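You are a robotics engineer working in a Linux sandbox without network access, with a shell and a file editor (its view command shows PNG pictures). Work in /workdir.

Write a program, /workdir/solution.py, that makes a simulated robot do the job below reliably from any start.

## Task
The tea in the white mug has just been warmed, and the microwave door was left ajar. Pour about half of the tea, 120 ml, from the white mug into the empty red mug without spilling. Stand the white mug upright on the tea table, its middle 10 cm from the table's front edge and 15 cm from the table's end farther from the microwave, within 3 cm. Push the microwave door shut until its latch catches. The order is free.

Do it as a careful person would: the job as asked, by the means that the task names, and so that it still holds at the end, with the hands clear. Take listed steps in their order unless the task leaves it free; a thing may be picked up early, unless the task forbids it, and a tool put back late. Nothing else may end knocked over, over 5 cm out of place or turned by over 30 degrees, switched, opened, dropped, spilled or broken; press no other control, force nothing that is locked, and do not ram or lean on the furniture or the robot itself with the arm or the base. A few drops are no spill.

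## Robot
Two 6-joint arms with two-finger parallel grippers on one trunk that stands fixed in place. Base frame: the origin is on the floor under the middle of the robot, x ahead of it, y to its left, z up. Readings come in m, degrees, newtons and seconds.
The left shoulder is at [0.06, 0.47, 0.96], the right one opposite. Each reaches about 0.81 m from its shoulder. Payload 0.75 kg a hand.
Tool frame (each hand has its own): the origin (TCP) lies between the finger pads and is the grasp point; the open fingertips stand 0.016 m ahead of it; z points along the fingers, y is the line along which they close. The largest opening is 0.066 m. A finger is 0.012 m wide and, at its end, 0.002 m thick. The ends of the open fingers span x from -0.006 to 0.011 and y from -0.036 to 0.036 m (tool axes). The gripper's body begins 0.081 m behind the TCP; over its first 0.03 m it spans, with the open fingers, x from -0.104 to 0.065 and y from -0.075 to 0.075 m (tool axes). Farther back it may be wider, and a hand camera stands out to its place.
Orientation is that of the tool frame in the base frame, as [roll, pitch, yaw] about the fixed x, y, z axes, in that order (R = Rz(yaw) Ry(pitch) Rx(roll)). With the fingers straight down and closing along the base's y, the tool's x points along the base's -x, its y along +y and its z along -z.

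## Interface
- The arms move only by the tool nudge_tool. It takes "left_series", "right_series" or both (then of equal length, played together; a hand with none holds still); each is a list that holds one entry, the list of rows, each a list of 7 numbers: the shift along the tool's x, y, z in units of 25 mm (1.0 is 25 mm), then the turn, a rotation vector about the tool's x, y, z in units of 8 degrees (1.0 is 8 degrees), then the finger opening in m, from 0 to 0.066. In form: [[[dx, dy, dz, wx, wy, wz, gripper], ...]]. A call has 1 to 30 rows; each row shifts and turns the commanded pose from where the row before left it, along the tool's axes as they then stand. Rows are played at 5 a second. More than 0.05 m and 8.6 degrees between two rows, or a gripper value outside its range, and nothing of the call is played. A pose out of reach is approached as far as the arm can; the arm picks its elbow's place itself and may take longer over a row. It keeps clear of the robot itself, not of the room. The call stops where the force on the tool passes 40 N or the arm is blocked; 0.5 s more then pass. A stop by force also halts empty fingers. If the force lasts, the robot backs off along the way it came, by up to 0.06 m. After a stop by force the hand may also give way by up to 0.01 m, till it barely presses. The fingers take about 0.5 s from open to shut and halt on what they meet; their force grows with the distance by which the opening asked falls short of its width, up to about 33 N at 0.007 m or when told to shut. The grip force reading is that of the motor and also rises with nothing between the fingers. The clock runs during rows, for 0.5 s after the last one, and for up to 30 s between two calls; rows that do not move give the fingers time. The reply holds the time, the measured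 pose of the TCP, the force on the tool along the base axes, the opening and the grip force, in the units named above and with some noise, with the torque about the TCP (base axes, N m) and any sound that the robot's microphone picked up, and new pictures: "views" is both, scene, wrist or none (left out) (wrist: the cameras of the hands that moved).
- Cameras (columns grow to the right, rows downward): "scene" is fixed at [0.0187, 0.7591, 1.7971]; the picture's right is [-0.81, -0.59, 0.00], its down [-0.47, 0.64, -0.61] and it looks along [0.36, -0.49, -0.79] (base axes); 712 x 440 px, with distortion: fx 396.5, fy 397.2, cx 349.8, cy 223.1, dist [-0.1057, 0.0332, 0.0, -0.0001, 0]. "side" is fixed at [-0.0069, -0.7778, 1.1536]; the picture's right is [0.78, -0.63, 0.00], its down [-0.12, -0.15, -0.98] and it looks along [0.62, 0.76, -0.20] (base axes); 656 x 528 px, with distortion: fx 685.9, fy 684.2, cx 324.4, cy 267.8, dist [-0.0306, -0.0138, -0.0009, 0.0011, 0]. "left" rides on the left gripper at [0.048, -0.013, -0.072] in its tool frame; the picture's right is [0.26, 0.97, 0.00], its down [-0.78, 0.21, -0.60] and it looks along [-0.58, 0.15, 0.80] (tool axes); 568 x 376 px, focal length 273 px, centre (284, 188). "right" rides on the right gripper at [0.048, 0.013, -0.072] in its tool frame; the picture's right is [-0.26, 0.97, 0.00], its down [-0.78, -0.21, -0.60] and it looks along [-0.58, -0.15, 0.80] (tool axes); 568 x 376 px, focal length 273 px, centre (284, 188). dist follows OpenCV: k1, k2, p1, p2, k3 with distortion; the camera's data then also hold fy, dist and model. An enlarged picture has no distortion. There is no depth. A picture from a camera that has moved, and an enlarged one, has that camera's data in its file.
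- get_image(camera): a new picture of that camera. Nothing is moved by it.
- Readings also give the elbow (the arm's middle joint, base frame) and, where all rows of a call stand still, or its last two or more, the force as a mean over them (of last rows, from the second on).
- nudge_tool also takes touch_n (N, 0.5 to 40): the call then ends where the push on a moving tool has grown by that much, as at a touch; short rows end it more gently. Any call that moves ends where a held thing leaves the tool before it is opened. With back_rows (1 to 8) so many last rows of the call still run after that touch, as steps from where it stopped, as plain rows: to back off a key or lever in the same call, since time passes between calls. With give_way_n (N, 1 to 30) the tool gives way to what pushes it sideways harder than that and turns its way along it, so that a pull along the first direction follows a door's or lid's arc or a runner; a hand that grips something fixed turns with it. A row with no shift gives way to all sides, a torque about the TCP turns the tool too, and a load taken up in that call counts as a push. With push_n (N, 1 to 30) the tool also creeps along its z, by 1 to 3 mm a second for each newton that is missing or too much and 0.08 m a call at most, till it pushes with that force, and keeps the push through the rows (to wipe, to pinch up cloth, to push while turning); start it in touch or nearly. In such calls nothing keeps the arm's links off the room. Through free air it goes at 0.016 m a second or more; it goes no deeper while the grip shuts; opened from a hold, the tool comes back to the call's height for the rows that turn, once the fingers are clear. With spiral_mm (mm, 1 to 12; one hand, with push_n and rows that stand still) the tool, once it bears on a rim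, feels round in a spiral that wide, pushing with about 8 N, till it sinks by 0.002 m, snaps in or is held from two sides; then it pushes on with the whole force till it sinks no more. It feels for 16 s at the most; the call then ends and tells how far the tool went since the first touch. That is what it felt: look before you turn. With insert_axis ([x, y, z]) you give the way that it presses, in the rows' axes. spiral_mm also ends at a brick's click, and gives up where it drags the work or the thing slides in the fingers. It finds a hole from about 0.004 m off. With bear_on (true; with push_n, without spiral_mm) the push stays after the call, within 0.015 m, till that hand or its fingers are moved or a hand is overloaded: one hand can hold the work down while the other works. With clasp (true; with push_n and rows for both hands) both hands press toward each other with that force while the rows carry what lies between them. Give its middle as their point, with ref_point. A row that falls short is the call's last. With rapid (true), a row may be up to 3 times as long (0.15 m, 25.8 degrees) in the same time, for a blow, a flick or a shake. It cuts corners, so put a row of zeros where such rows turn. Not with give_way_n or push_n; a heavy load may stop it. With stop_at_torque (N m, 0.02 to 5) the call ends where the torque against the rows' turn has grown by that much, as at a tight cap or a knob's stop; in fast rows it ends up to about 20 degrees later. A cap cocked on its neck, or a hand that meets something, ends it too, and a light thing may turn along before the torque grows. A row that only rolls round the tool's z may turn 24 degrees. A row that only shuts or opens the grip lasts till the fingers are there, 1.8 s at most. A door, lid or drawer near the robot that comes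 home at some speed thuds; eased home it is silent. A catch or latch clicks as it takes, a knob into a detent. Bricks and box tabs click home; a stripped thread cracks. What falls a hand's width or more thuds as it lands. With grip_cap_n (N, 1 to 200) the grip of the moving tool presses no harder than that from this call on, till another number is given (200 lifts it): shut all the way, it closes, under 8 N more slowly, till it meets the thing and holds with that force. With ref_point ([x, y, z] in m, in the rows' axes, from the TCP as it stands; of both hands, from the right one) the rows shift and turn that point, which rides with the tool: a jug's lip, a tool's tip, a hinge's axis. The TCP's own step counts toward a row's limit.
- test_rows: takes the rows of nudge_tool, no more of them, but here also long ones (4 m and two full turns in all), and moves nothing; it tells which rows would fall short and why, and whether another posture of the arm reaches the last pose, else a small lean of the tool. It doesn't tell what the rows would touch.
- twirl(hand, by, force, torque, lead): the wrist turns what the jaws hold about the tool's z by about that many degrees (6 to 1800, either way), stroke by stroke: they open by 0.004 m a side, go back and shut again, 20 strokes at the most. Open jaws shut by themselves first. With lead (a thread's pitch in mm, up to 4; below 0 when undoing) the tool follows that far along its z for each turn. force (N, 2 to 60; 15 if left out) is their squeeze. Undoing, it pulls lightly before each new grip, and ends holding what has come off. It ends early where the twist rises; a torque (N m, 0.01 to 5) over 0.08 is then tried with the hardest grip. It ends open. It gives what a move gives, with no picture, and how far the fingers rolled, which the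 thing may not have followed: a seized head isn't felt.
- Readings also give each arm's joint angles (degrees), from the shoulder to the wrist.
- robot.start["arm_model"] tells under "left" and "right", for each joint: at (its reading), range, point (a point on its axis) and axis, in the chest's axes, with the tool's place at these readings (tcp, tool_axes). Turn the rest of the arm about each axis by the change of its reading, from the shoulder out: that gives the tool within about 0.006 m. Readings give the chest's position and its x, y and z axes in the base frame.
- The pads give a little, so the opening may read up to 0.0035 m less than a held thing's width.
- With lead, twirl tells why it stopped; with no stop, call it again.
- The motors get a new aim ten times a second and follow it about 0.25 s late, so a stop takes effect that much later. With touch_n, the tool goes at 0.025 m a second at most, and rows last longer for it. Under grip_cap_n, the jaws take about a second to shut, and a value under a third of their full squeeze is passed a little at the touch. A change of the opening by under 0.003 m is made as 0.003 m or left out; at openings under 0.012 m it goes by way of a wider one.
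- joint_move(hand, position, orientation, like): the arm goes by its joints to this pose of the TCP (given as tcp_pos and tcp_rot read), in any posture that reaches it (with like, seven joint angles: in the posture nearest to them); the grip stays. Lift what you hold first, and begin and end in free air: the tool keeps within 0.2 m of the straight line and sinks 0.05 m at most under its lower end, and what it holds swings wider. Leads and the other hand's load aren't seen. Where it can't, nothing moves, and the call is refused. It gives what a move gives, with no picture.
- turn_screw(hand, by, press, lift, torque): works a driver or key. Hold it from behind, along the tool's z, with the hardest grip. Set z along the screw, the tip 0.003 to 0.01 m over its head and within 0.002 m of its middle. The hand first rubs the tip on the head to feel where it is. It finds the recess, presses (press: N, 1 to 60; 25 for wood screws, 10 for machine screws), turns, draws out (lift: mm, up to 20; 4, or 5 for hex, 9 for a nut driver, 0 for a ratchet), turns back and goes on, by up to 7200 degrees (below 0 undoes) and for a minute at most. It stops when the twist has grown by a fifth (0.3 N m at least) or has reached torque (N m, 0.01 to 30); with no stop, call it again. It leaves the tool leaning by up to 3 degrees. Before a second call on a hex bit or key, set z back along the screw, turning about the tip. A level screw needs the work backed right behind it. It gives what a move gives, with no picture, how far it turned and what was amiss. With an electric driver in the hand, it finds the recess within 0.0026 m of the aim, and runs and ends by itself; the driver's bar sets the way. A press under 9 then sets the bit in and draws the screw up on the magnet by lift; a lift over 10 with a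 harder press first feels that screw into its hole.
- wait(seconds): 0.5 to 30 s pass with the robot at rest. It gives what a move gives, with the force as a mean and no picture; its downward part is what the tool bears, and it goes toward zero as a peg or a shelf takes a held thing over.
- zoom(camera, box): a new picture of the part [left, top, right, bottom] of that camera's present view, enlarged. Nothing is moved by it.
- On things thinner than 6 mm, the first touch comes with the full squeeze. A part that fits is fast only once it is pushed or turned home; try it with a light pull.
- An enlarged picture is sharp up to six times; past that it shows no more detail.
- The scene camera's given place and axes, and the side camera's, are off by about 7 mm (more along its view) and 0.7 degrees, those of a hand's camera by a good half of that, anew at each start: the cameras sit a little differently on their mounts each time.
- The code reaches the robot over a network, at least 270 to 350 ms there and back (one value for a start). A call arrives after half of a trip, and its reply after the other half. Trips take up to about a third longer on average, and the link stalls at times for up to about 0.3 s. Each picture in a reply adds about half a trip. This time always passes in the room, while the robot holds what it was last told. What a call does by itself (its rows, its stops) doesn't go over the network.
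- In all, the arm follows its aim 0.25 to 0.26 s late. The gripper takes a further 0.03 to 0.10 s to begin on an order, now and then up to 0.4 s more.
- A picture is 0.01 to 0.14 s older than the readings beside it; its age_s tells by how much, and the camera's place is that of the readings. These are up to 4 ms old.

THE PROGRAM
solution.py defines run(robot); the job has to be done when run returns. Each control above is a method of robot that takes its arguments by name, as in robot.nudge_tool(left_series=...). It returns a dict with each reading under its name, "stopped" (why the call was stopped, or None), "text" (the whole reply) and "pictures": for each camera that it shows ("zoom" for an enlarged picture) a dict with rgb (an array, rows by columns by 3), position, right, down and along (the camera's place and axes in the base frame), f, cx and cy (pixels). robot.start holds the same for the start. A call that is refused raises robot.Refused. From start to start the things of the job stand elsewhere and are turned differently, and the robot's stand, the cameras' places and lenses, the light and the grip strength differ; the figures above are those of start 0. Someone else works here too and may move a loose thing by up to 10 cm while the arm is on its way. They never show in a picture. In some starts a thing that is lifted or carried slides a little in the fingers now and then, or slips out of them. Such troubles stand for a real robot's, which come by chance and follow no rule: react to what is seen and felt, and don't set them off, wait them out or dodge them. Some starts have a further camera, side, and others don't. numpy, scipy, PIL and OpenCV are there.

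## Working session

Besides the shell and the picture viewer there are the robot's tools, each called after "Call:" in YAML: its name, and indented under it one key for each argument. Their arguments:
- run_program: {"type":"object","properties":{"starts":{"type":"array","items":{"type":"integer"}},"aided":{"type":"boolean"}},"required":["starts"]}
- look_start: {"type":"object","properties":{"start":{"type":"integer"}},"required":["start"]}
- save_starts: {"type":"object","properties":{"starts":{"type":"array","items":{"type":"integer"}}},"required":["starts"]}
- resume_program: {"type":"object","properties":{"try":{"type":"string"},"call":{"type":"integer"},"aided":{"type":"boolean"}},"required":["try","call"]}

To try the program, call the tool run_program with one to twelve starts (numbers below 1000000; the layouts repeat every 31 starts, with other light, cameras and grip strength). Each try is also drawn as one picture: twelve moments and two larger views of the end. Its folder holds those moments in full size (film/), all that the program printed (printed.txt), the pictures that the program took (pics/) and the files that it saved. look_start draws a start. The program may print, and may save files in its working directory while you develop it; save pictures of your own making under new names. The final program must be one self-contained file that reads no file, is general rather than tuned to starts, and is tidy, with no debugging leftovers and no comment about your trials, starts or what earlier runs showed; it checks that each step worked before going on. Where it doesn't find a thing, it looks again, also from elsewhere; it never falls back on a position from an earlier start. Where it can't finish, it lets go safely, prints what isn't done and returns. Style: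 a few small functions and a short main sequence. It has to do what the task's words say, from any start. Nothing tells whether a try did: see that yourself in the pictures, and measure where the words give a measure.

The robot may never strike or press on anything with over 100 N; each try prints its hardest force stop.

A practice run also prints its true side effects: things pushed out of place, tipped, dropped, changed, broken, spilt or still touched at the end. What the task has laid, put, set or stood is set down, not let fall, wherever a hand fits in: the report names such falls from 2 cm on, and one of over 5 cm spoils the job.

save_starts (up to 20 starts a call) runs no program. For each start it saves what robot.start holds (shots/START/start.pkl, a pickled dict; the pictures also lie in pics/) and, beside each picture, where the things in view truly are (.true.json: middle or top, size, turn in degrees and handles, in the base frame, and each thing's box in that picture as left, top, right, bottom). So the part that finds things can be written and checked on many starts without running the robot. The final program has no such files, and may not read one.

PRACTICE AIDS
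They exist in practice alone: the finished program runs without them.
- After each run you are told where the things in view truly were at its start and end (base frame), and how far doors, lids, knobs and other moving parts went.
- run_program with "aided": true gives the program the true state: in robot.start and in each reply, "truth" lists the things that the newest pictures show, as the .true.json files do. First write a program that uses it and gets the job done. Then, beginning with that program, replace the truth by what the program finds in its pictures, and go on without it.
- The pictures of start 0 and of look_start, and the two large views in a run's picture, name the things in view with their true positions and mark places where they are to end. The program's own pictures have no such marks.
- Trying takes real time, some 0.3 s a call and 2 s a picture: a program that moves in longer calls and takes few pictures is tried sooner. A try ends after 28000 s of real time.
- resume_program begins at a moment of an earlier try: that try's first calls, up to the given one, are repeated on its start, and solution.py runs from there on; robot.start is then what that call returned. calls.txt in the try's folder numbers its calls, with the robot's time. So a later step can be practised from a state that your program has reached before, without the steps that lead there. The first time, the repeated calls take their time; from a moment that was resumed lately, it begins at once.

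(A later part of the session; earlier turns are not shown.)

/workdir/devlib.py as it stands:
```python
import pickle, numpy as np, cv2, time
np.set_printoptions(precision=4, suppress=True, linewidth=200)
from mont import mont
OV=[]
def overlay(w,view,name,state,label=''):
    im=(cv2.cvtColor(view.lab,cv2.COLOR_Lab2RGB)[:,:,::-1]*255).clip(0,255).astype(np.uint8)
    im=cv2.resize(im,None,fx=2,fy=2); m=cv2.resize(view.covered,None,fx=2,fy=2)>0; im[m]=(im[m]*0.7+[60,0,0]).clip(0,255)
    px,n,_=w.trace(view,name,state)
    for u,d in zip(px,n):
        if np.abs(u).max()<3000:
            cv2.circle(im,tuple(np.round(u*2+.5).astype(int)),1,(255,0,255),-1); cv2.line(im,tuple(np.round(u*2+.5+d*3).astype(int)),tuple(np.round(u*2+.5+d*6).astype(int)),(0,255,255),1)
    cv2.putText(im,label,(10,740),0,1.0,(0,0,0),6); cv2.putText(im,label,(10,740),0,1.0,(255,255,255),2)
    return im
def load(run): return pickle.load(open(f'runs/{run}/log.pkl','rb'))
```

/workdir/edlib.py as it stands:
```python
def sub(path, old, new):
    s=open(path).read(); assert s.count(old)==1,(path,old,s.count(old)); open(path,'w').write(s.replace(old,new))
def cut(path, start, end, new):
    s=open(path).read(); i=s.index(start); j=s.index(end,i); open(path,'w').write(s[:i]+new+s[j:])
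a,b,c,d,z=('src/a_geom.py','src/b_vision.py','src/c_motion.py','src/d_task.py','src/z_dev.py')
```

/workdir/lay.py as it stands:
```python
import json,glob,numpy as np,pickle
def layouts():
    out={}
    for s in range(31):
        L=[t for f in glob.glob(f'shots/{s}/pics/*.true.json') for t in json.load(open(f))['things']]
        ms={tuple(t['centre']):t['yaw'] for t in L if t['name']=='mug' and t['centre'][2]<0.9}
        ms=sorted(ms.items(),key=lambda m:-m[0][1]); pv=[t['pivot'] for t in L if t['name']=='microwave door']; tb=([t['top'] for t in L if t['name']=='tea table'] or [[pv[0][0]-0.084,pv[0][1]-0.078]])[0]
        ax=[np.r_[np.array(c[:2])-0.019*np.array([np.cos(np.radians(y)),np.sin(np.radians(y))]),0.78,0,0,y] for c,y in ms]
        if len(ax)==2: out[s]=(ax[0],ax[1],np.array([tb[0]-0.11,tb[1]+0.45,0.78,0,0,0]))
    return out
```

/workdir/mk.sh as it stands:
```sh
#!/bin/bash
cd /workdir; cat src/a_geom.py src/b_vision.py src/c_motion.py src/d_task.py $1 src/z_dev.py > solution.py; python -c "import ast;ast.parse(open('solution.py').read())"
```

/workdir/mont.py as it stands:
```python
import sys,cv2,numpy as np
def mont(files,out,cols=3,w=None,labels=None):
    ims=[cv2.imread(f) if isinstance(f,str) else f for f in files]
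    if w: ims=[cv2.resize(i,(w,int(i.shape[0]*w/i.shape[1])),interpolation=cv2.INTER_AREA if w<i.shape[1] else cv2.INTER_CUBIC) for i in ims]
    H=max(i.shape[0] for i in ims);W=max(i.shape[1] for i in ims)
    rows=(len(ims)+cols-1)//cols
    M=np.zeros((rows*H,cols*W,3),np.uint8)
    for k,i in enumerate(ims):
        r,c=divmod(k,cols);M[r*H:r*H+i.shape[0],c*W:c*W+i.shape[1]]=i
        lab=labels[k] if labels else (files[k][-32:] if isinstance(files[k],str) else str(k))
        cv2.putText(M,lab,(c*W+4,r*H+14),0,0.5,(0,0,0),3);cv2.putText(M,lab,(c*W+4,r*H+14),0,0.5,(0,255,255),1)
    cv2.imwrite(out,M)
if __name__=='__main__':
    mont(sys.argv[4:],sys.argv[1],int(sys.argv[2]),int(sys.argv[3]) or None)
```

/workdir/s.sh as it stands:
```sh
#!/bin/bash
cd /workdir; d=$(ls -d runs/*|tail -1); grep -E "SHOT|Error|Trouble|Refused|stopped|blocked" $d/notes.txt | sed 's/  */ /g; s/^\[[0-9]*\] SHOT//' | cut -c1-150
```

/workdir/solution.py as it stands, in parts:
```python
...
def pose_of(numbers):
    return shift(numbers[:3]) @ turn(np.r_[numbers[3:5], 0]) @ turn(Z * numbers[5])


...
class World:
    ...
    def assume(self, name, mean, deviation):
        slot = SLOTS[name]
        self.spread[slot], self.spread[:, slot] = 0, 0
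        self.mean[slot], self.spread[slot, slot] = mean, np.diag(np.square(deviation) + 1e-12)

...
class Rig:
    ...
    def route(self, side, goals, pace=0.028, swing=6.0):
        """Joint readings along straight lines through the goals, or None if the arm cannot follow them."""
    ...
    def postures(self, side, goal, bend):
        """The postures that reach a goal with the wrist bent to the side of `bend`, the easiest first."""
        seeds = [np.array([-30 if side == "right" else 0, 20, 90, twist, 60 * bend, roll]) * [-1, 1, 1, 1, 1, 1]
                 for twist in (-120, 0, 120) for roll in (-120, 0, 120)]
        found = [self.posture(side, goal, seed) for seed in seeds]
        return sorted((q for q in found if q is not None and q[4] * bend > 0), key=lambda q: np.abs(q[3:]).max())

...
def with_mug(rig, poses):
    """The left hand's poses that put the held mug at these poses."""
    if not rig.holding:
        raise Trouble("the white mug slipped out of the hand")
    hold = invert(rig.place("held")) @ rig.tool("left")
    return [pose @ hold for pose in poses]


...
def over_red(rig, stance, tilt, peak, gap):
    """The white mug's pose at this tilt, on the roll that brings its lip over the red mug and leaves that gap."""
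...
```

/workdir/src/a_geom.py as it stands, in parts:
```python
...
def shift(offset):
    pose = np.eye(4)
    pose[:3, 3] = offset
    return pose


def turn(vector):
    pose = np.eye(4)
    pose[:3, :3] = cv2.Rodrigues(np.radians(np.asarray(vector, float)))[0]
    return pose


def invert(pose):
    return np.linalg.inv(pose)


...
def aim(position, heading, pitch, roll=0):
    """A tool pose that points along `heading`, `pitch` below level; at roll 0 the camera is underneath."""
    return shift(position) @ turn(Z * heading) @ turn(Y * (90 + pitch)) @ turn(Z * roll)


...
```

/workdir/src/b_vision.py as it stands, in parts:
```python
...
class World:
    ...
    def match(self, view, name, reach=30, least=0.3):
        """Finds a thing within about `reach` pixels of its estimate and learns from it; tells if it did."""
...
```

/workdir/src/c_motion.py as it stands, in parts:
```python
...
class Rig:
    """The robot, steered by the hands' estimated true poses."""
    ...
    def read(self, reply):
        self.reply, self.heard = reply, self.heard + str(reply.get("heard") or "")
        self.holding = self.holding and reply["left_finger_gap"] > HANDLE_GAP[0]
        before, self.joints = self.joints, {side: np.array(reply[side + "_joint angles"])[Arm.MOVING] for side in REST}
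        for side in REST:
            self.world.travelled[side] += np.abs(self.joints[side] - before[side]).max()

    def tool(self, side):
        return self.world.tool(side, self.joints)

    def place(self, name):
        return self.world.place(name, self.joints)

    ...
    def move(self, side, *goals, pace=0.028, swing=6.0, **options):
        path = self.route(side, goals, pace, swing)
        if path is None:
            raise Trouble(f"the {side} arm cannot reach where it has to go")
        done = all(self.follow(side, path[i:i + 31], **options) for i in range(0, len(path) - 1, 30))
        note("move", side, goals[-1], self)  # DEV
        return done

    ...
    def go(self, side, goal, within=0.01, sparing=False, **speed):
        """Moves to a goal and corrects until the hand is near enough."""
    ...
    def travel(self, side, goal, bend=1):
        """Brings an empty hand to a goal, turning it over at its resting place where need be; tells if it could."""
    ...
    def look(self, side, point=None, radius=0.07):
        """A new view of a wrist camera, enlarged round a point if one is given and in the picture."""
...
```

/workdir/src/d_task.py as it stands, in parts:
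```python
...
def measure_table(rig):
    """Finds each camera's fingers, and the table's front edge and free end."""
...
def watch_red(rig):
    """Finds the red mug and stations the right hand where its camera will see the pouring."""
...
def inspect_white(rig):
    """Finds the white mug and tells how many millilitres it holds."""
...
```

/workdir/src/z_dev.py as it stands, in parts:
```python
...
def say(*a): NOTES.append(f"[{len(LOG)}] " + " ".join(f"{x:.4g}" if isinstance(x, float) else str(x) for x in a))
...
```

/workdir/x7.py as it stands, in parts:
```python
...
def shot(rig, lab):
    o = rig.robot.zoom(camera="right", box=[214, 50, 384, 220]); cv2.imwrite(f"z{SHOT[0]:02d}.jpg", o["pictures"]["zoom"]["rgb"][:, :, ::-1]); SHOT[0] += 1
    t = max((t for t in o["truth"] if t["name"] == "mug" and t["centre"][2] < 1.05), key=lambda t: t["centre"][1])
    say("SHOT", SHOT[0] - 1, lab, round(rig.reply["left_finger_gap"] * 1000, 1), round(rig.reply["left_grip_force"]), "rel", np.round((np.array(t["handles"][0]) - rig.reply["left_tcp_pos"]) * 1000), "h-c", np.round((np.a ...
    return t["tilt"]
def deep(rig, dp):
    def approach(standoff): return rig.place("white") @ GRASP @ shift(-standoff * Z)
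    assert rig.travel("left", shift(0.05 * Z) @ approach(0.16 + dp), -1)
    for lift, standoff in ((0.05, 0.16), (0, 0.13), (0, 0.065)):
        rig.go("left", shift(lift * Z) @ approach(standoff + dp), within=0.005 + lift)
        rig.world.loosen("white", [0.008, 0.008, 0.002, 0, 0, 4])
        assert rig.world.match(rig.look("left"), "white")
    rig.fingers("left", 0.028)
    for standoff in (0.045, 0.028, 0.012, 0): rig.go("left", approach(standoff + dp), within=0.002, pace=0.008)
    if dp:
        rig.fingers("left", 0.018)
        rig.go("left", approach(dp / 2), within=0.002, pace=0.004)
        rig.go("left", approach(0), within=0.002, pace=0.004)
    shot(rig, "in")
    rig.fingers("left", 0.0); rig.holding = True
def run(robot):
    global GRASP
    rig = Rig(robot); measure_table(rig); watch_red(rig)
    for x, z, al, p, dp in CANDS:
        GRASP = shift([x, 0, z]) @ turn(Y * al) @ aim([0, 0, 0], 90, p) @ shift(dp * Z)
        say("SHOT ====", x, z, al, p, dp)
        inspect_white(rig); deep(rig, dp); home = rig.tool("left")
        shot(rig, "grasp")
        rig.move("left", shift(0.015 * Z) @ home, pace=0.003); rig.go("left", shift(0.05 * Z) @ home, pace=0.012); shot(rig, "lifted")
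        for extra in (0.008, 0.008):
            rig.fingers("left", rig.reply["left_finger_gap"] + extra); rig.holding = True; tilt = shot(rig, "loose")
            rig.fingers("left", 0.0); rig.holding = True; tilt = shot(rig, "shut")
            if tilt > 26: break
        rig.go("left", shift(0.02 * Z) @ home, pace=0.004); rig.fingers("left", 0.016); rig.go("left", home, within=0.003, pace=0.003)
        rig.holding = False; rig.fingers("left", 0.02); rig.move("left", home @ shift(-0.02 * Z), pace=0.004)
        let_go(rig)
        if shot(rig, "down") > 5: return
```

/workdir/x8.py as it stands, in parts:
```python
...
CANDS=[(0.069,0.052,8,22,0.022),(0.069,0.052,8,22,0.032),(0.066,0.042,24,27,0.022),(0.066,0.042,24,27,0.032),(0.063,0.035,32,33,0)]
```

```bash
cd /workdir; python - <<'E'
import pickle,numpy as np
for f,a in (('025_start113',None),('019_start113',None),('018_start67',None),('019_start101',None)):
    st,L=pickle.load(open(f'runs/{f}/log.pkl','rb')); print(f); k=0
    for i,(n,kw,o,*_) in enumerate(L):
        if n=='nudge_tool' and 'left_series' in kw and kw['left_series'][0][-1][6]==0:
            k+=1
            if k<8: print('  ',i,len(kw['left_series'][0]),'t',o['time'],'z',o['left_tcp_pos'][2],'gap',o['left_finger_gap'],o['left_grip_force'],o['stopped'],o.get('heard'),[x for x in o if x not in st and x not in('stopped','heard')])
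E
grep -v "mv r" runs/025_start113/notes.txt | tail -14 | sed 's/  */ /g' | cut -c1-180
```

```text
025_start113
   48 5 t 80.5 z 0.8236 gap 0.0086 32.8 None None ['left_mean force', 'right_mean force', "left joints allow a turn about the tool's z of"]
   50 2 t 82.2 z 0.8303 gap 0.0088 33.3 None None ["left joints allow a turn about the tool's z of"]
   52 2 t 83.9 z 0.8449 gap 0.0158 0.7 None None ["left joints allow a turn about the tool's z of"]
   54 2 t 85.5 z 0.8562 gap 0.0086 32.8 None None ["left joints allow a turn about the tool's z of"]
   56 2 t 87.2 z 0.8749 gap 0.0179 16.8 None None ["left joints allow a turn about the tool's z of"]
   58 2 t 88.8 z 0.8895 gap 0.0118 33.0 None None ["left joints allow a turn about the tool's z of"]
   60 2 t 90.5 z 0.9064 gap 0.0118 33.2 None None ["left joints allow a turn about the tool's z of"]
019_start113
   55 5 t 88.3 z 0.8226 gap 0.0096 33.4 None None ['left_mean force', 'right_mean force', "left joints allow a turn about the tool's z of"]
   56 6 t 90.3 z 0.8326 gap 0.0088 33.2 None None ["left joints allow a turn about the tool's z of"]
   57 10 t 93.5 z 0.9391 gap 0.012 33.1 None None ["left joints allow a turn about the tool's z of"]
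   58 12 t 97.2 z 1.0044 gap 0.012 33.2 None None ["left joints allow a turn about the tool's z of"]
   60 1 t 99.0 z 1.0047 gap 0.012 32.7 None None ['left_mean force', 'right_mean force', "left joints allow a turn about the tool's z of"]
   61 14 t 102.6 z 1.0021 gap 0.012 33.1 None None ["left joints allow a turn about the tool's z of"]
   62 30 t 109.6 z 1.1498 gap 0.0118 33.8 None None ["left joints allow a turn about the tool's z of"]
018_start67
   51 5 t 86.2 z 0.8179 gap 0.0094 33.1 None None ['left_mean force', 'right_mean force', "left joints allow a turn about the tool's z of"]
   52 6 t 88.3 z 0.83 gap 0.0091 33.0 None None ["left joints allow a turn about the tool's z of"]
   53 10 t 91.2 z 0.941 gap 0.0081 32.8 None None ["left joints allow a turn about the tool's z of"]
   54 15 t 95.5 z 1.0045 gap 0.0081 33.6 None None ["left joints allow a turn about the tool's z of"]
   56 12 t 99.7 z 0.9915 gap 0.0079 33.1 None None ["left joints allow a turn about the tool's z of"]
   58 2 t 101.7 z 0.9776 gap 0.0079 32.7 None None ["left joints allow a turn about the tool's z of"]
   60 25 t 108.3 z 0.9778 gap 0.0078 33.1 None None ["left joints allow a turn about the tool's z of"]
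019_start101
   43 5 t 76.5 z 0.8215 gap 0.0102 33.7 None None ['left_mean force', 'right_mean force', "left joints allow a turn about the tool's z of"]
   44 6 t 78.5 z 0.8342 gap 0.0095 33.2 None None ["left joints allow a turn about the tool's z of"]
   45 10 t 81.3 z 0.9441 gap 0.0099 33.2 None None ["left joints allow a turn about the tool's z of"]
   46 13 t 85.3 z 1.0067 gap 0.0101 33.0 None None ["left joints allow a turn about the tool's z of"]
   48 1 t 87.3 z 1.0068 gap 0.0099 32.8 None None ['left_mean force', 'right_mean force', "left joints allow a turn about the tool's z of"]
   49 27 t 93.6 z 0.9459 gap 0.0097 33.1 None None ["left joints allow a turn about the tool's z of"]
   50 8 t 96.0 z 0.856 gap 0.0092 32.8 None None ["left joints allow a turn about the tool's z of"]
[67] mv l t 95.5 [0.485 0.002 0.957] err [ 1.6 -0.8 4.3] [-0.1 -0.5 -0.3] q [ 41. 28. 90. -103. -30. 46.] F [0.6, -1.9, -13.2] 0.0118 
[68] SHOT 8 95.5 0.0118 32.8 [0.453, 0.0041, 0.957] [([0.537, -0.003, 0.946], 178.0, 57, [[0.488, -0.008, 0.969]]), ([0.509, -0.11, 0.827], -139.0, 0, [[0.469, -0.145, 0.835]])] No
[69] mv l t 97.4 [0.487 0.032 0.962] err [ 1.9 -0.1 3.8] [-0.3 -0.3 0.1] q [ 38. 25. 95. -99. -32. 40.] F [14.1, -12.3, -10.1] 0.0118 
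[70] SHOT 0 97.4 0.0118 33 [0.4547, 0.0332, 0.9613] [([0.538, 0.027, 0.949], 178.0, 56, [[0.489, 0.022, 0.972]]), ([0.509, -0.11, 0.827], -139.0, 0, [[0.469, -0.145, 0.835]])] None
[71] mv l t 99.2 [0.489 0.061 0.965] err [1.2 1.1 1.6] [0.1 0. 0.1] q [ 34. 22. 100. -97. -35. 36.] F [14.7, -10.8, -9.5] 0.0118 
[72] SHOT 1 99.2 0.0118 33.1 [0.4547, 0.0636, 0.9632] [([0.537, 0.058, 0.95], 178.0, 57, [[0.488, 0.053, 0.973]]), ([0.509, -0.11, 0.827], -139.0, 0, [[0.469, -0.145, 0.835]])] Non
[73] mv l t 101.1 [0.49 0.093 0.967] err [-0.1 -0.5 3.3] [-0.5 -0.4 0.2] q [ 31. 19. 104. -95. -37. 32.] F [14.6, -10.0, -9.2] 0.0118 
[74] SHOT 2 101.1 0.0118 33.1 [0.4538, 0.0921, 0.966] [([0.537, 0.087, 0.953], 178.0, 56, [[0.487, 0.082, 0.975]]), ([0.509, -0.11, 0.827], -139.0, 0, [[0.469, -0.145, 0.835]])] No
[75] mv l t 103 [0.49 0.122 0.97 ] err [-0.6 0.7 1. ] [ 0.1 -0. -0.1] q [ 27. 16. 108. -95. -40. 29.] F [15.4, -8.5, -8.9] 0.0118 
[76] SHOT 3 103 0.0118 32.9 [0.4529, 0.122, 0.9674] [([0.535, 0.117, 0.954], 178.0, 56, [[0.486, 0.112, 0.976]]), ([0.509, -0.11, 0.827], -139.0, 0, [[0.469, -0.145, 0.835]])] None
[77] mv l t 104.8 [0.489 0.153 0.971] err [0.2 1.3 2.7] [-0.1 -0.4 -0.1] q [ 23. 14. 111. -96. -44. 27.] F [15.1, -7.6, -10.2] 0.0118 
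[78] SHOT 4 104.8 0.0118 33.3 [0.4521, 0.1518, 0.9703] [([0.534, 0.147, 0.957], 178.0, 56, [[0.485, 0.142, 0.979]]), ([0.509, -0.11, 0.827], -139.0, 0, [[0.469, -0.145, 0.835]])] N
[79] mv l t 106.7 [0.49 0.184 0.974] err [-0.7 -0.3 1.7] [-0. -0.1 -0.1] q [ 19. 12. 114. -97. -47. 25.] F [15.2, -7.2, -10.4] 0.0118 
[80] SHOT 5 106.7 0.0118 32.7 [0.451, 0.1807, 0.9722] [([0.532, 0.175, 0.959], 177.0, 56, [[0.483, 0.171, 0.98]]), ([0.509, -0.11, 0.827], -139.0, 0, [[0.469, -0.145, 0.835]])] Non
```

```bash
cd /workdir; python mont.py v/m.jpg 3 500 runs/010_start62/ov019.jpg runs/010_start62/ov021.jpg runs/019_start101/ov021.jpg runs/019_start113/ov021.jpg runs/018_start67/ov020.jpg runs/028_start97/z03.jpg
```

```text
(no output)
```

View /workdir/v/m.jpg

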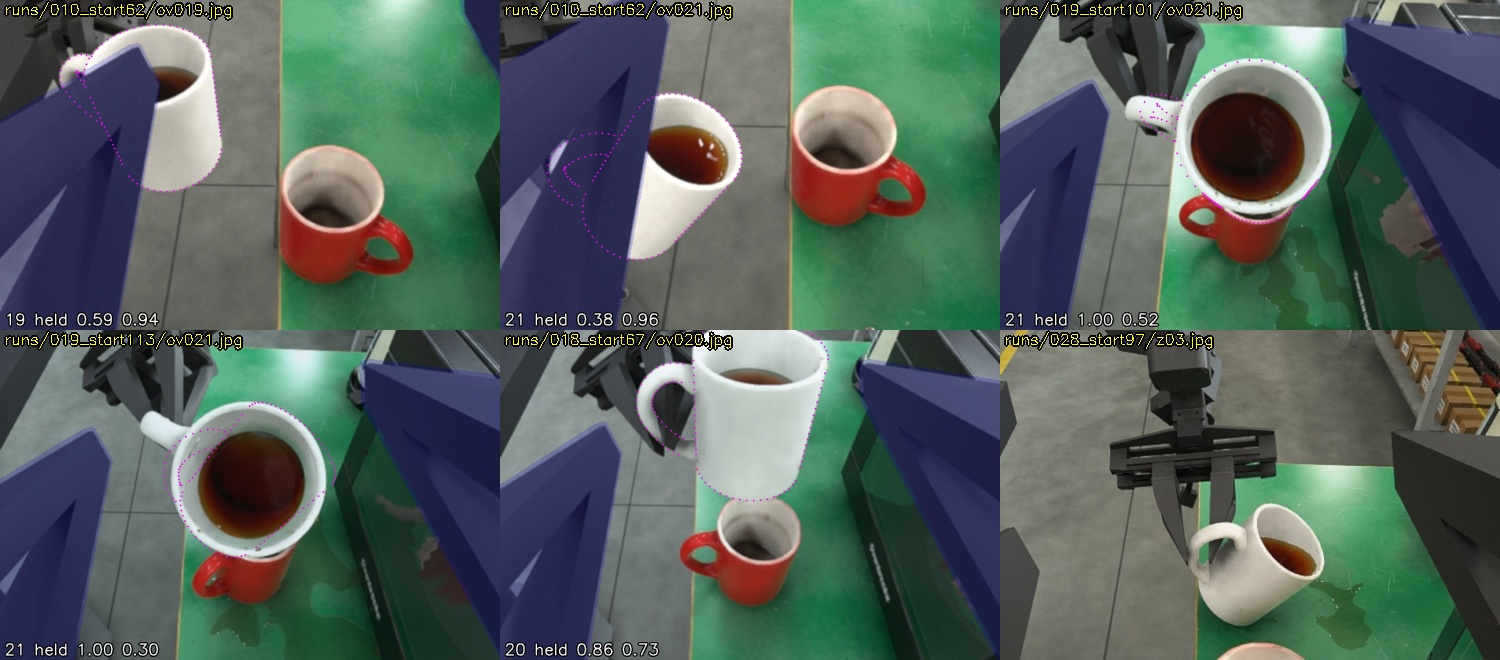

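```bash
cd /workdir; python - <<'E'
from edlib import *
cut('x7.py','def run(robot):','        rig.go("left", shift(0.02 * Z) @ home','''def run(robot):
    global GRASP
    rig = Rig(robot); measure_table(rig); watch_red(rig)
    for x, z, al, p, dp, lean, back in CANDS:
        GRASP = shift([x, 0.002, z]) @ turn(Y * al) @ aim([0, 0, 0], 90, p) @ shift(dp * Z)
        say("SHOT ====", x, z, al, p, dp, lean, back)
        inspect_white(rig); deep(rig, dp); home = rig.tool("left"); mug = rig.place("white")
        rig.move("left", shift(0.015 * Z) @ home, pace=0.003)
        rig.go("left", shift(0.09 * Z) @ mug @ turn(np.array([lean, back, 0])) @ invert(mug) @ home, pace=0.012, swing=3); shot(rig, "lifted")
        for n in (3, 3, 3):
            g = rig.reply["left_finger_gap"] + 0.007
            rig.read(rig.robot.nudge_tool(left_series=[[[0] * 6 + [g]] * n + [[0] * 7] * 3])); tilt = shot(rig, "shut")
            if tilt > 24: break
        rig.go("left", shift(0.05 * Z) @ home, pace=0.012, swing=3)
''')
sub('x7.py','''    shot(rig, "in")\n''','')
sub('x7.py','''if shot(rig, "down") > 5: return''','''if shot(rig, "down") > 5: return
        rig.travel("left", shift(0.08 * Z) @ rig.tool("left"), -1)''')
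sub('x7.py','''        assert rig.world.match(rig.look("left"), "white")''','''        if not rig.world.match(rig.look("left"), "white"): say("SHOT nomatch")''')
E
(cat x7.py; echo 'CANDS=[(0.063,0.035,32,33,0,20,8),(0.063,0.035,32,33,0,12,0),(0.063,0.035,32,33,0.008,20,8),(0.063,0.035,32,33,0,0,0)]') > x8.py; ./mk.sh x8.py
```

```text
(no output)
```

Call:
run_program:
  starts: [97]
  aided: true

```text
start 97: the program ran to its end; ended at 163 s after 97 calls; force stops 2, the hardest at 45 N; side effects: mug tipped; spilled 203 ml or g; mug is still touched; something was spilt; picture: runs/029_start97/film.png
truly, at the start (base frame, m): mug middle [0.501, 0.23, 0.827], turned 180.0 degrees; mug middle [0.516, 0.06, 0.827], turned -21.0 degrees; tea table top [0.56, 0.05, 0.78], turned 90.0 degrees; microwave door middle [0.602, -0.029, 0.916], turned to 20.0 degrees (shut 0.0, open 100.0); teaspoon middle [0.51, -0.119, 0.787], turned -90.0 degrees; microwave power dial middle [0.63, -0.253, 0.967], turned to 180.0 degrees (shut 0.0, open 180.0); microwave timer dial middle [0.63, -0.253, 0.874], turned to 0.0 degrees (shut 0.0, open 300.0)
truly, at the end (base frame, m): mug middle [0.465, 0.208, 0.831], turned -19.0 degrees; mug middle [0.516, 0.06, 0.827], turned -21.0 degrees; tea table top [0.56, 0.05, 0.78], turned 90.0 degrees; microwave door middle [0.602, -0.029, 0.916], turned to 20.0 degrees (shut 0.0, open 100.0); kettle switch middle [0.713, 0.293, 0.818], turned to 0.0 degrees (shut 0.0, open 14.0); microwave power dial middle [0.63, -0.253, 0.967], turned to 180.0 degrees (shut 0.0, open 180.0); teaspoon middle [0.51, -0.119, 0.787], turned -90.0 degrees; microwave timer dial middle [0.63, -0.253, 0.874], turned to 0.0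 degrees (shut 0.0, open 300.0); mug middle [0.8, -0.032, 1.087], turned 90.0 degrees; kettle middle [0.81, 0.317, 0.894], turned -90.0 degrees; kettle base middle [0.81, 0.348, 0.791], turned -90.0 degrees; kettle lid middle [0.811, 0.345, 0.995], turned to -0.0 degrees (shut 0.0, open 82.0); microwave turntable middle [0.793, -0.042, 0.828], turned to 0.0 degrees (shut 0.0, open 90.0); sponge middle [0.611, -0.324, 0.796]
truly, parts that move: microwave door turns from 0 (shut) to 100 (open) degrees: 20 at the start, 20 to 20 on the way, 20 at the end; microwave power dial turns from 0 (shut) to 180 (open) degrees: 180 at the start, 180 to 180 on the way, 180 at the end; microwave timer dial turns from 0 (shut) to 300 (open) degrees: 0 at the start, 0 to 0 on the way, 0 at the end; kettle lid turns from 0 (shut) to 82 (open) degrees: -0 at the start, -0 to -0 on the way, -0 at the end; kettle switch turns from 0 (shut) to 14 (open) degrees: 0 at the start, 0 to 0 on the way, 0 at the end; microwave turntable turns from 0 (shut) to 90 (open) degrees: 0 at the start, 0 to 0 on the way, 0 at the end
ath>.Trouble: the left arm was stopped: stopped in row 9 (left hand): the force on the tool passed its limit at 45 N (the readings are from after the stop); the commanded pose is now the measured one
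```

```bash
cd /workdir; ./s.sh
```

```text
 ==== 0.063 0.035 32 33 0 20 8
 0 lifted 8.7 30 rel [10. 22. 28.] h-c [-50. -17. 11.] foot 0.845 yaw -158 tilt 23 
 1 shut 9.2 30 rel [11. 19. 24.] h-c [-49. -21. 9.] foot 0.846 yaw -154 tilt 23 
 2 shut 7.8 21 rel [11. 17. 27.] h-c [-49. -21. 8.] foot 0.857 yaw -155 tilt 10 
 3 shut 8.4 25 rel [13. 16. 20.] h-c [-49. -22. 2.] foot 0.85 yaw -153 tilt 14 
 4 down 65.9 0 rel [ 54. -116. -104.] h-c [-53. -5. 8.] foot 0.78 yaw -175 tilt 0 
 ==== 0.063 0.035 32 33 0 12 0
 5 lifted 9.1 30 rel [ 8. 19. 29.] h-c [-53. -4. 10.] foot 0.859 yaw -174 tilt 12 
 6 shut 8.8 30 rel [13. 9. 23.] h-c [-52. -12. 8.] foot 0.859 yaw -168 tilt 12 
 7 shut 10.9 27 rel [16. 8. 15.] h-c [-53. -10. 6.] foot 0.85 yaw -172 tilt 18 
 8 shut 9.4 30 rel [ 42. -40. -24.] h-c [ 26. -18. 45.] foot 0.762 yaw -19 tilt 90 
[92] mv l t 151.1 [0.459 0.229 0.867] err [-2.6 8.9 44.9] [-11.4 -2. -0.2] q [ 10. 20. 126. -77. -58. 0.] F [-1.5, -1.5, 1.0] 0 stopped in row 1 (left
[95] mv l t 157.7 [0.459 0.229 0.837] err [14. -4.4 31. ] [-2.7 -3.7 0.9] q [ 14. 26. 123. -74. -49. -6.] F [-0.7, -1.0, 1.0] 0 stopped in row 8 (left
[97] mv l t 162.9 [0.459 0.229 0.837] err [11.8 -4.1 30.6] [-2.5 -3.8 0.3] q [ 14. 26. 123. -74. -49. -6.] F [0.0, -0.6, 0.3] 0 stopped in row 9 (left
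 raise Trouble(f"the {side} arm was stopped: {self.reply['stopped']}")
<run_path>.Trouble: the left arm was stopped: stopped in row 9 (left hand): the force on the tool passed its limit at 45 N (the readings are from afte
```

```bash
cd /workdir; grep -h level runs/029_start97/notes.txt runs/028_start97/notes.txt; grep -h POUR runs/01[0-9]*/notes.txt runs/025*/notes.txt | awk '{print int($3)"/"int($4+8)}' | sort -n | tr '\n' ' '; echo; grep -h "stance" runs/01[89]*/notes.txt | cut -d' ' -f2- | sort | uniq -c; grep -h "match .* held" runs/019_start9[3-9]/notes.txt | sed 's/  */ /g' | sed -E 's/.*\] \[//' | awk 'NR%5==1'
```

```text
[12] level 12 white 59.25 step 20.7
[61] level 20 white 59.25 step 19.66
[12] level 12 white 59.25 step 20.12
[68] level 20 white 58.25 step 23.17
[128] level 28 white 57.5 step 22.18
201/44 201/44 202/44 202/44 202/44 202/44 202/44 202/44 202/44 202/44 202/44 202/44 202/44 203/44 203/44 203/44 203/44 203/44 203/44 203/44 203/44 203/44 203/44 203/44 203/44 203/44 203/44 
      1    carry(rig, shift(short * Y) @ over_red(rig, stance, tilt, peak, gap), within=gap / 4, sparing=True)
      1 stance [   0.    0. -176.]
     12 stance [  0.   0. 176.]
      3 stance [-10.   1. 176.]
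      4 stance [-20.   1. 176.]
 0.0039 -0.0115 -0.0023 0.9454 -3.7598 0.8224]
 0.0032 -0.0071 0.0026 0.9335 -2.1944 -1.2568]
 0.0041 -0.0084 -0.0012 -8.1621 -0.0336 3.1548]
-0.0005 -0.0089 -0.003 -0.914 -1.5996 -1.1421]
 0.0027 -0.0058 0.002 1.0641 -4.5794 0.4012]
 0.0005 -0.0087 0.0021 3.8988 -5.3009 20.7569]
 0.0038 -0.0017 0.0009 -6.2116 -3.4995 9.9942]
```

```bash
cd /workdir; cat > t22.py <<'E'
from devlib import *
from lay import layouts
from an10 import moment
exec(open('solution.py').read().split('# ---------------- development')[0])
def note(*a): pass
class R: start=pickle.load(open('shots/0/start.pkl','rb'))
rig=Rig(R); w=rig.world; rig.holding=True; arm=w.arms['left']
for s,(W,Rd,T) in layouts().items():
    if s not in (0,1,2,5,6,9,10,11,17,18,20,25,28,30): continue
    w.assume('table',T,np.zeros(6)); w.assume('red',Rd,np.zeros(6)); w.assume('held',[0,-.007,0,2,-4,12],np.zeros(6))
    rig.joints['left']=rig.postures('left',shift(.125*Z)@pose_of(W)@GRASP,-1)[0]
    o='%2d'%s
    for lean in (18,):
      p=rig.route('left',with_mug(rig,[shift(.125*Z)@pose_of(W)@turn(X*lean)])); o+=' lift %s'%(p[-1][2:].round() if p else None)
      for yaw in (160,168,176,184):
        st=turn(Z*yaw)@turn(X*lean); p=rig.route('left',with_mug(rig,[over_red(rig,st,t,70,.012) for t in (0,70)]))
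        o+=' | %d '%yaw+('e%3.0f t%4.0f w%4.0f r%4.0f'%tuple(p[-1][2:]) if p else '   --   ')
    print(o)
E
python t22.py
```

```text
 0 lift [106. -84. -70.   6.] | 160 e 96 t -86 w -67 r  86 | 168 e100 t -78 w -59 r  83 | 176 e103 t -69 w -51 r  78 | 184 e104 t -57 w -43 r  72
 1 lift [116. -96. -82.   1.] | 160 e 87 t -93 w -74 r  91 | 168 e 92 t -86 w -66 r  88 | 176 e 96 t -78 w -57 r  85 | 184 e 98 t -69 w -49 r  80
 2 lift [112. -90. -76.   3.] | 160 e 84 t -91 w -72 r  92 | 168 e 89 t -85 w -63 r  89 | 176 e 93 t -77 w -54 r  85 | 184 e 95 t -67 w -46 r  81
 5 lift [ 85. -74. -52.  14.] | 160 e 48 t -93 w -55 r 112 | 168 e 53 t -89 w -45 r 109 | 176 e 55 t -84 w -35 r 106 | 184 e 55 t -78 w -25 r 103
 6 lift [105. -88. -73.   7.] | 160 e 84 t -95 w -78 r  92 | 168 e 90 t -89 w -70 r  89 | 176 e 94 t -82 w -61 r  86 | 184 e 97 t -73 w -53 r  82
 9 lift [ 100. -103.  -89.    8.] | 160 e 82 t -96 w -80 r  92 | 168 e 88 t -91 w -71 r  90 | 176 e 93 t -84 w -63 r  87 | 184 e 97 t -75 w -55 r  83
10 lift [102. -93. -78.   8.] | 160 e 93 t -91 w -73 r  88 | 168 e 98 t -84 w -65 r  85 | 176 e101 t -75 w -56 r  81 | 184 e104 t -65 w -49 r  76
11 lift [ 85. -83. -63.  16.] | 160 e 60 t -94 w -69 r 104 | 168 e 67 t -89 w -60 r 101 | 176 e 71 t -83 w -50 r  98 | 184 e 74 t -75 w -41 r  93
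17 lift [104. -89. -74.   8.] | 160 e 62 t -92 w -65 r 104 | 168 e 68 t -87 w -56 r 100 | 176 e 71 t -81 w -46 r  97 | 184 e 73 t -72 w -37 r  92
18 lift [109. -92. -78.   5.] | 160 e 79 t -94 w -76 r  94 | 168 e 85 t -88 w -67 r  92 | 176 e 89 t -81 w -59 r  88 | 184 e 92 t -73 w -50 r  84
20 lift [ 90. -71. -52.  10.] | 160 e 50 t -93 w -57 r 111 | 168 e 55 t -88 w -47 r 108 | 176 e 58 t -83 w -37 r 104 | 184 e 58 t -76 w -27 r 100
25 lift [ 90. -92. -76.  14.] | 160 e 60 t -96 w -76 r 104 | 168 e 67 t -92 w -67 r 101 | 176 e 73 t -86 w -57 r  97 | 184 e 76 t -79 w -48 r  94
28 lift [114. -83. -71.   2.] | 160 e 67 t -90 w -63 r 101 | 168 e 72 t -84 w -53 r  97 | 176 e 75 t -77 w -44 r  93 | 184 e 77 t -68 w -35 r  88
30 lift [111. -88. -74.   4.] | 160 e 91 t -85 w -64 r  88 | 168 e 94 t -77 w -55 r  85 | 176 e 97 t -68 w -47 r  80 | 184 e 98 t -56 w -39 r  73
```

```bash
cd /workdir; (cat x7.py; echo 'CANDS=[(0.064,0.037,32,33,0.007,20,8),(0.063,0.035,32,33,0.0,22,0),(0.064,0.037,32,33,0.007,22,0),(0.063,0.035,32,33,0,20,8)]') > x8.py; ./mk.sh x8.py
```

```text
(no output)
```

Call:
run_program:
  starts: [96,103]
  aided: true

```text
start 96: the program ran to its end; ended at 187 s after 113 calls; force stops 0; side effects: something was spilt; picture: runs/030_start96/film.png
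truly, at the start (base frame, m): mug middle [0.526, 0.192, 0.827], turned 180.0 degrees; mug middle [0.504, 0.025, 0.827], turned -14.0 degrees; tea table top [0.56, 0.05, 0.78], turned 90.0 degrees; microwave door middle [0.602, -0.029, 0.916], turned to 20.0 degrees (shut 0.0, open 100.0); teaspoon middle [0.51, -0.186, 0.787], turned -90.0 degrees; microwave power dial middle [0.63, -0.253, 0.967], turned to 180.0 degrees (shut 0.0, open 180.0); microwave timer dial middle [0.63, -0.253, 0.874], turned to 0.0 degrees (shut 0.0, open 300.0)
truly, at the end (base frame, m): mug middle [0.543, 0.207, 0.827], turned -128.0 degrees; mug middle [0.504, 0.025, 0.827], turned -14.0 degrees; tea table top [0.56, 0.05, 0.78], turned 90.0 degrees; microwave door middle [0.602, -0.029, 0.916], turned to 20.0 degrees (shut 0.0, open 100.0); microwave power dial middle [0.63, -0.253, 0.967], turned to 180.0 degrees (shut 0.0, open 180.0); kettle switch middle [0.713, 0.293, 0.818], turned to 0.0 degrees (shut 0.0, open 14.0); kettle lid middle [0.811, 0.345, 0.995], turned to -0.0 degrees (shut 0.0, open 82.0); kettle middle [0.81, 0.317, 0.894], turned -90.0 degrees; microwave timer dial middle [0.63, -0.253, 0.874], turned to 0.0 degrees (shut 0.0, open 300.0); teaspoon middle [0.51, -0.186, 0.787], turned -90.0 degrees; mug middle [0.8, -0.032, 1.087], turned 90.0 degrees; kettle base middle [0.81, 0.348, 0.791], turned -90.0 degrees; sponge middle [0.611, -0.324, 0.796]
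truly, parts that move: microwave door turns from 0 (shut) to 100 (open) degrees: 20 at the start, 20 to 20 on the way, 20 at the end; microwave power dial turns from 0 (shut) to 180 (open) degrees: 180 at the start, 180 to 180 on the way, 180 at the end; microwave timer dial turns from 0 (shut) to 300 (open) degrees: 0 at the start, 0 to 0 on the way, 0 at the end; kettle lid turns from 0 (shut) to 82 (open) degrees: -0 at the start, -0 to -0 on the way, -0 at the end; kettle switch turns from 0 (shut) to 14 (open) degrees: 0 at the start, 0 to 0 on the way, 0 at the end; microwave turntable turns from 0 (shut) to 90 (open) degrees: 0 at the start, 0 to 0 on the way, 0 at the end
 File "solution.py", line 995, in deep
    assert rig.travel("left", shift(0.05 * Z) @ approach(0.16 + dp), -1)
           ~~~~~~~~~~^^^^^^^^^^^^^^^^^^^^^^^^^^^^^^^^^^^^^^^^^^^^^^^^^^^
AssertionError

start 103: the program ran to its end; ended at 366 s after 213 calls; force stops 0; side effects: spilled 8 ml or g; something was spilt; picture: runs/030_start103/film.png
truly, at the start (base frame, m): mug middle [0.557, 0.288, 0.827], turned -180.0 degrees; mug middle [0.534, 0.12, 0.827], turned 59.0 degrees; tea table top [0.56, 0.0, 0.78], turned 90.0 degrees; microwave door middle [0.602, -0.079, 0.916], turned to 20.0 degrees (shut 0.0, open 100.0); teaspoon middle [0.51, -0.109, 0.787], turned -90.0 degrees; microwave power dial middle [0.631, -0.303, 0.967], turned to 180.0 degrees (shut 0.0, open 180.0)
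truly, at the end (base frame, m): mug middle [0.53, 0.353, 0.827], turned 177.0 degrees; mug middle [0.534, 0.12, 0.827], turned 59.0 degrees; tea table top [0.56, 0.0, 0.78], turned 90.0 degrees; microwave door middle [0.602, -0.079, 0.916], turned to 20.0 degrees (shut 0.0, open 100.0); mug middle [0.8, -0.082, 1.087], turned 90.0 degrees; microwave power dial middle [0.631, -0.303, 0.967], turned to 180.0 degrees (shut 0.0, open 180.0); teaspoon middle [0.51, -0.109, 0.787], turned -90.0 degrees; microwave timer dial middle [0.631, -0.303, 0.874], turned to 0.0 degrees (shut 0.0, open 300.0); kettle lid middle [0.81, 0.295, 0.995], turned to -0.0 degrees (shut 0.0, open 82.0); kettle switch middle [0.713, 0.243, 0.818], turned to 0.0 degrees (shut 0.0, open 14.0); microwave turntable middle [0.794, -0.092, 0.828], turned to 0.0 degrees (shut 0.0, open 90.0); kettle middle [0.81, 0.267, 0.894], turned -90.0 degrees
truly, parts that move: microwave door turns from 0 (shut) to 100 (open) degrees: 20 at the start, 20 to 20 on the way, 20 at the end; microwave power dial turns from 0 (shut) to 180 (open) degrees: 180 at the start, 180 to 180 on the way, 180 at the end; kettle lid turns from 0 (shut) to 82 (open) degrees: -0 at the start, -0 to -0 on the way, -0 at the end; kettle switch turns from 0 (shut) to 14 (open) degrees: 0 at the start, 0 to 0 on the way, 0 at the end; microwave timer dial turns from 0 (shut) to 300 (open) degrees: 0 at the start, 0 to 0 on the way, 0 at the end; microwave turntable turns from 0 (shut) to 90 (open) degrees: 0 at the start, 0 to 0 on the way, 0 at the end
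```

```bash
cd /workdir; sed -i 's/d=$(ls -d runs\/\*|tail -1);/d=$(ls -d runs\/*|tail -1); cat ${d%_*}_*\/notes.txt |/; s/ $d\/notes.txt//; s/SHOT|/SHOT|level|/' s.sh; ./s.sh | sed 's/foot [0-9.]* //'
```

```text
 ==== 0.064 0.037 32 33 0.007 20 8
[12] level 12 white 59.25 step 25.3
 0 lifted 6.8 29 rel [-1. 23. 26.] h-c [-52. -16. 8.] yaw -160 tilt 19 
 1 shut 5.8 29 rel [ 2. 16. 26.] h-c [-51. -19. 6.] yaw -159 tilt 2 
 2 shut 8 19 rel [ 6. 12. 19.] h-c [-51. -19. 3.] yaw -162 tilt 13 
 3 shut 7.1 29 rel [ 6. 11. 18.] h-c [-51. -20. -1.] yaw -160 tilt 17 
 4 down 66 0 rel [ 44. -103. -104.] h-c [-54. 0. 8.] yaw -180 tilt 0 
 ==== 0.063 0.035 32 33 0 22 0
[66] level 20 white 59.5 step 26.23
 5 lifted 8.7 29 rel [ 5. 20. 27.] h-c [-49. -11. 19.] yaw -164 tilt 26 
 6 shut 9 29 rel [ 7. 11. 23.] h-c [-52. -11. 13.] yaw -166 tilt 13 
 7 shut 8.5 28 rel [ 8. 10. 16.] h-c [-51. -20. 5.] yaw -158 tilt 5 
 8 shut 9.5 29 rel [10. 9. 13.] h-c [-51. -19. 4.] yaw -160 tilt 5 
 9 down 66 0 rel [ 42. -98. -107.] h-c [-53. 9. 8.] yaw 171 tilt 0 
 ==== 0.064 0.037 32 33 0.007 22 0
[113] level 28 white 58.25 step 28.35
 10 lifted 6.6 29 rel [ 3. 22. 27.] h-c [-52. -7. 14.] yaw -170 tilt 20 
 11 shut 7.1 14 rel [ 4. 18. 27.] h-c [-51. -6. 15.] yaw -174 tilt 10 
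 12 shut 8.7 14 rel [ 6. 16. 22.] h-c [-52. -7. 13.] yaw -173 tilt 13 
 13 shut 6.6 29 rel [ 6. 13. 19.] h-c [-53. -9. 1.] yaw -173 tilt 17 
 14 down 65.6 0 rel [ 25. -109. -102.] h-c [-53. 9. 8.] yaw 170 tilt 0 
 ==== 0.063 0.035 32 33 0 20 8
[170] level 36 white 57.25 step 26.51
 15 lifted 7.8 29 rel [ 2. 20. 25.] h-c [-54. -3. 7.] yaw -173 tilt 23 
 16 shut 7.1 30 rel [ 3. 11. 28.] h-c [-53. -9. 8.] yaw -169 tilt 4 
 17 shut 7.7 25 rel [ 5. 9. 20.] h-c [-53. -8. 1.] yaw -172 tilt 9 
 18 shut 7.5 29 rel [ 6. 9. 17.] h-c [-54. -8. -6.] yaw -172 tilt 15 
 19 down 66 0 rel [ 24. -121. -105.] h-c [-54. 3. 8.] yaw 177 tilt 0 
 ==== 0.064 0.037 32 33 0.007 20 8
[12] level 12 white 59.25 step 25.15
 0 lifted 6.5 33 rel [-12. 11. 16.] h-c [-52. -16. 6.] yaw -159 tilt 18 
 1 shut 5.7 33 rel [-10. 3. 18.] h-c [-51. -16. 6.] yaw -164 tilt 7 
 2 shut 6.8 22 rel [-7. 0. 11.] h-c [-51. -18. -1.] yaw -162 tilt 17 
 3 shut 6.8 33 rel [-6. -1. 9.] h-c [-51. -19. -5.] yaw -161 tilt 20 
 4 down 66.1 0 rel [ 38. -113. -116.] h-c [-54. -5. 8.] yaw -175 tilt 0 
 ==== 0.063 0.035 32 33 0 22 0
[64] level 20 white 59 step 25.78
 5 lifted 8.4 33 rel [-8. 8. 19.] h-c [-50. -14. 17.] yaw -161 tilt 26 
 6 shut 9.9 32 rel [-2. -4. 14.] h-c [-49. -19. 15.] yaw -157 tilt 15 
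 7 shut 9.5 33 rel [ 0. -9. 8.] h-c [-48. -24. 5.] yaw -153 tilt 3 
 8 shut 9.9 33 rel [ 2. -10. 4.] h-c [-48. -26. 0.] yaw -151 tilt 9 
 9 down 65.7 0 rel [ 95. -160. -120.] h-c [-33. -42. 8.] yaw -128 tilt 0 
 ==== 0.064 0.037 32 33 0.007 22 0
[113] level 28 white 58.5 step 27.02
AssertionError
```

```bash
cd /workdir; for f in runs/018_start* runs/019_start*; do echo "$(basename $f) $(grep -hE '\] (miss|stance|RED)' $f/notes.txt | sed -E 's/^\[[0-9]+\] //; s/(\.[0-9])[0-9]+/\1/g; s/  */ /g; s/miss //; s/stance //' | tr '\n' ' ')"; done | cut -c1-200
```

```text
018_start67 [-20. 1. 176.] [ -5.3 -21.4 -23.8] [ -3.3 -10.2 -14.7] [ 0.8 2.2 -1.7] 
018_start73 [-10. 1. 176.] [ 3.9 -22.3 -29.5] [ 2.7 -9.4 -12.7] [-0.1 0.6 -3.4 ] RED 117.9 
018_start79 [-10. 1. 176.] [ 13.2 -32.0 -27.4] [ 3.4 -4.8 -9.2] [-0.6 1.9 2.0] RED 116 
018_start82 [-20. 1. 176.] [ 0. 0. 176.] 
018_start87 [ 0. 0. -176.] [ -4.6 -19.7 -25.0] [ -3.0 -3.0 -16.1] [ 1.1 -1.9 0.5] RED 118.9 
018_start90 [-10. 1. 176.] [ 2.4 -22.6 -34.7] [ 3.1 -1.8 -14.8] [-3.9 0.3 0.4] [-3.1 3.6 -0.1] [-4.1 4.3 0.0] RED 120.8 
019_start100 [ 0. 0. 176.] [ -1.4 -19.4 -21.3] [ -2.0 -7.2 -16.5] [1.5 1.1 1.3] RED 118.9 
019_start101 [ 0. 0. 176.] 
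019_start102 [ 0. 0. 176.] [ 3.9 -19.5 -26.5] [ -1.8 -6.3 -14.6] [0.8 1.3 0.5 ] RED 119.8 
019_start103 [ 0. 0. 176.] [ 4.3 -20.9 -32.8] [ 1.0 -5.9 -11.7] [ 1.1 1.9 -0.3 ] RED 114.1 
019_start113 [-20. 1. 176.] 
019_start93 [ 0. 0. 176.] [ 4.9 -31.3 -26.9] [ -9.1 -8.2 -18.3 ] [-0.3 -0.8 0.6] RED 116 
019_start94 [ 0. 0. 176.] [ 1.0 -20.0 -37.8] [ 2.3 -4.6 -13.5] [ 0. 0. 176.] [ 1.7 -21.0 -26.7] [ -3.0 -1.7 -15.9] [-1.2 0.3 -1.1] RED 122.7 
019_start95 [ 0. 0. 176.] [ 5.0 -14.1 -33.5] [ 7.9 -7.1 -12.5] [1.1 0.2 1.3] RED 125.6 
019_start96 [ 0. 0. 176.] [ 2.6 -26.6 -20.9] [ -7.4 -7.0 -20.0] [-0.4 0.6 1.9] RED 116 
019_start97 [ 0. 0. 176.] [ -1.0 -24.8 -27.1] [ -5.0 -7.3 -15.8] [-0.4 1.9 0.4] RED 117.9 
019_start98 [-20. 1. 176.] [ 6.3 -43.1 -20.2] [ -2.5 -4.8 -11.1] [1.1 0.5 1.6] RED 114.1 
019_start99 [ 0. 0. 176.] [ 3.8 -17.1 -30.5] [ 0.4 -5.3 -14.4] [-1.6 -0.1 0.9] RED 121.7 
```

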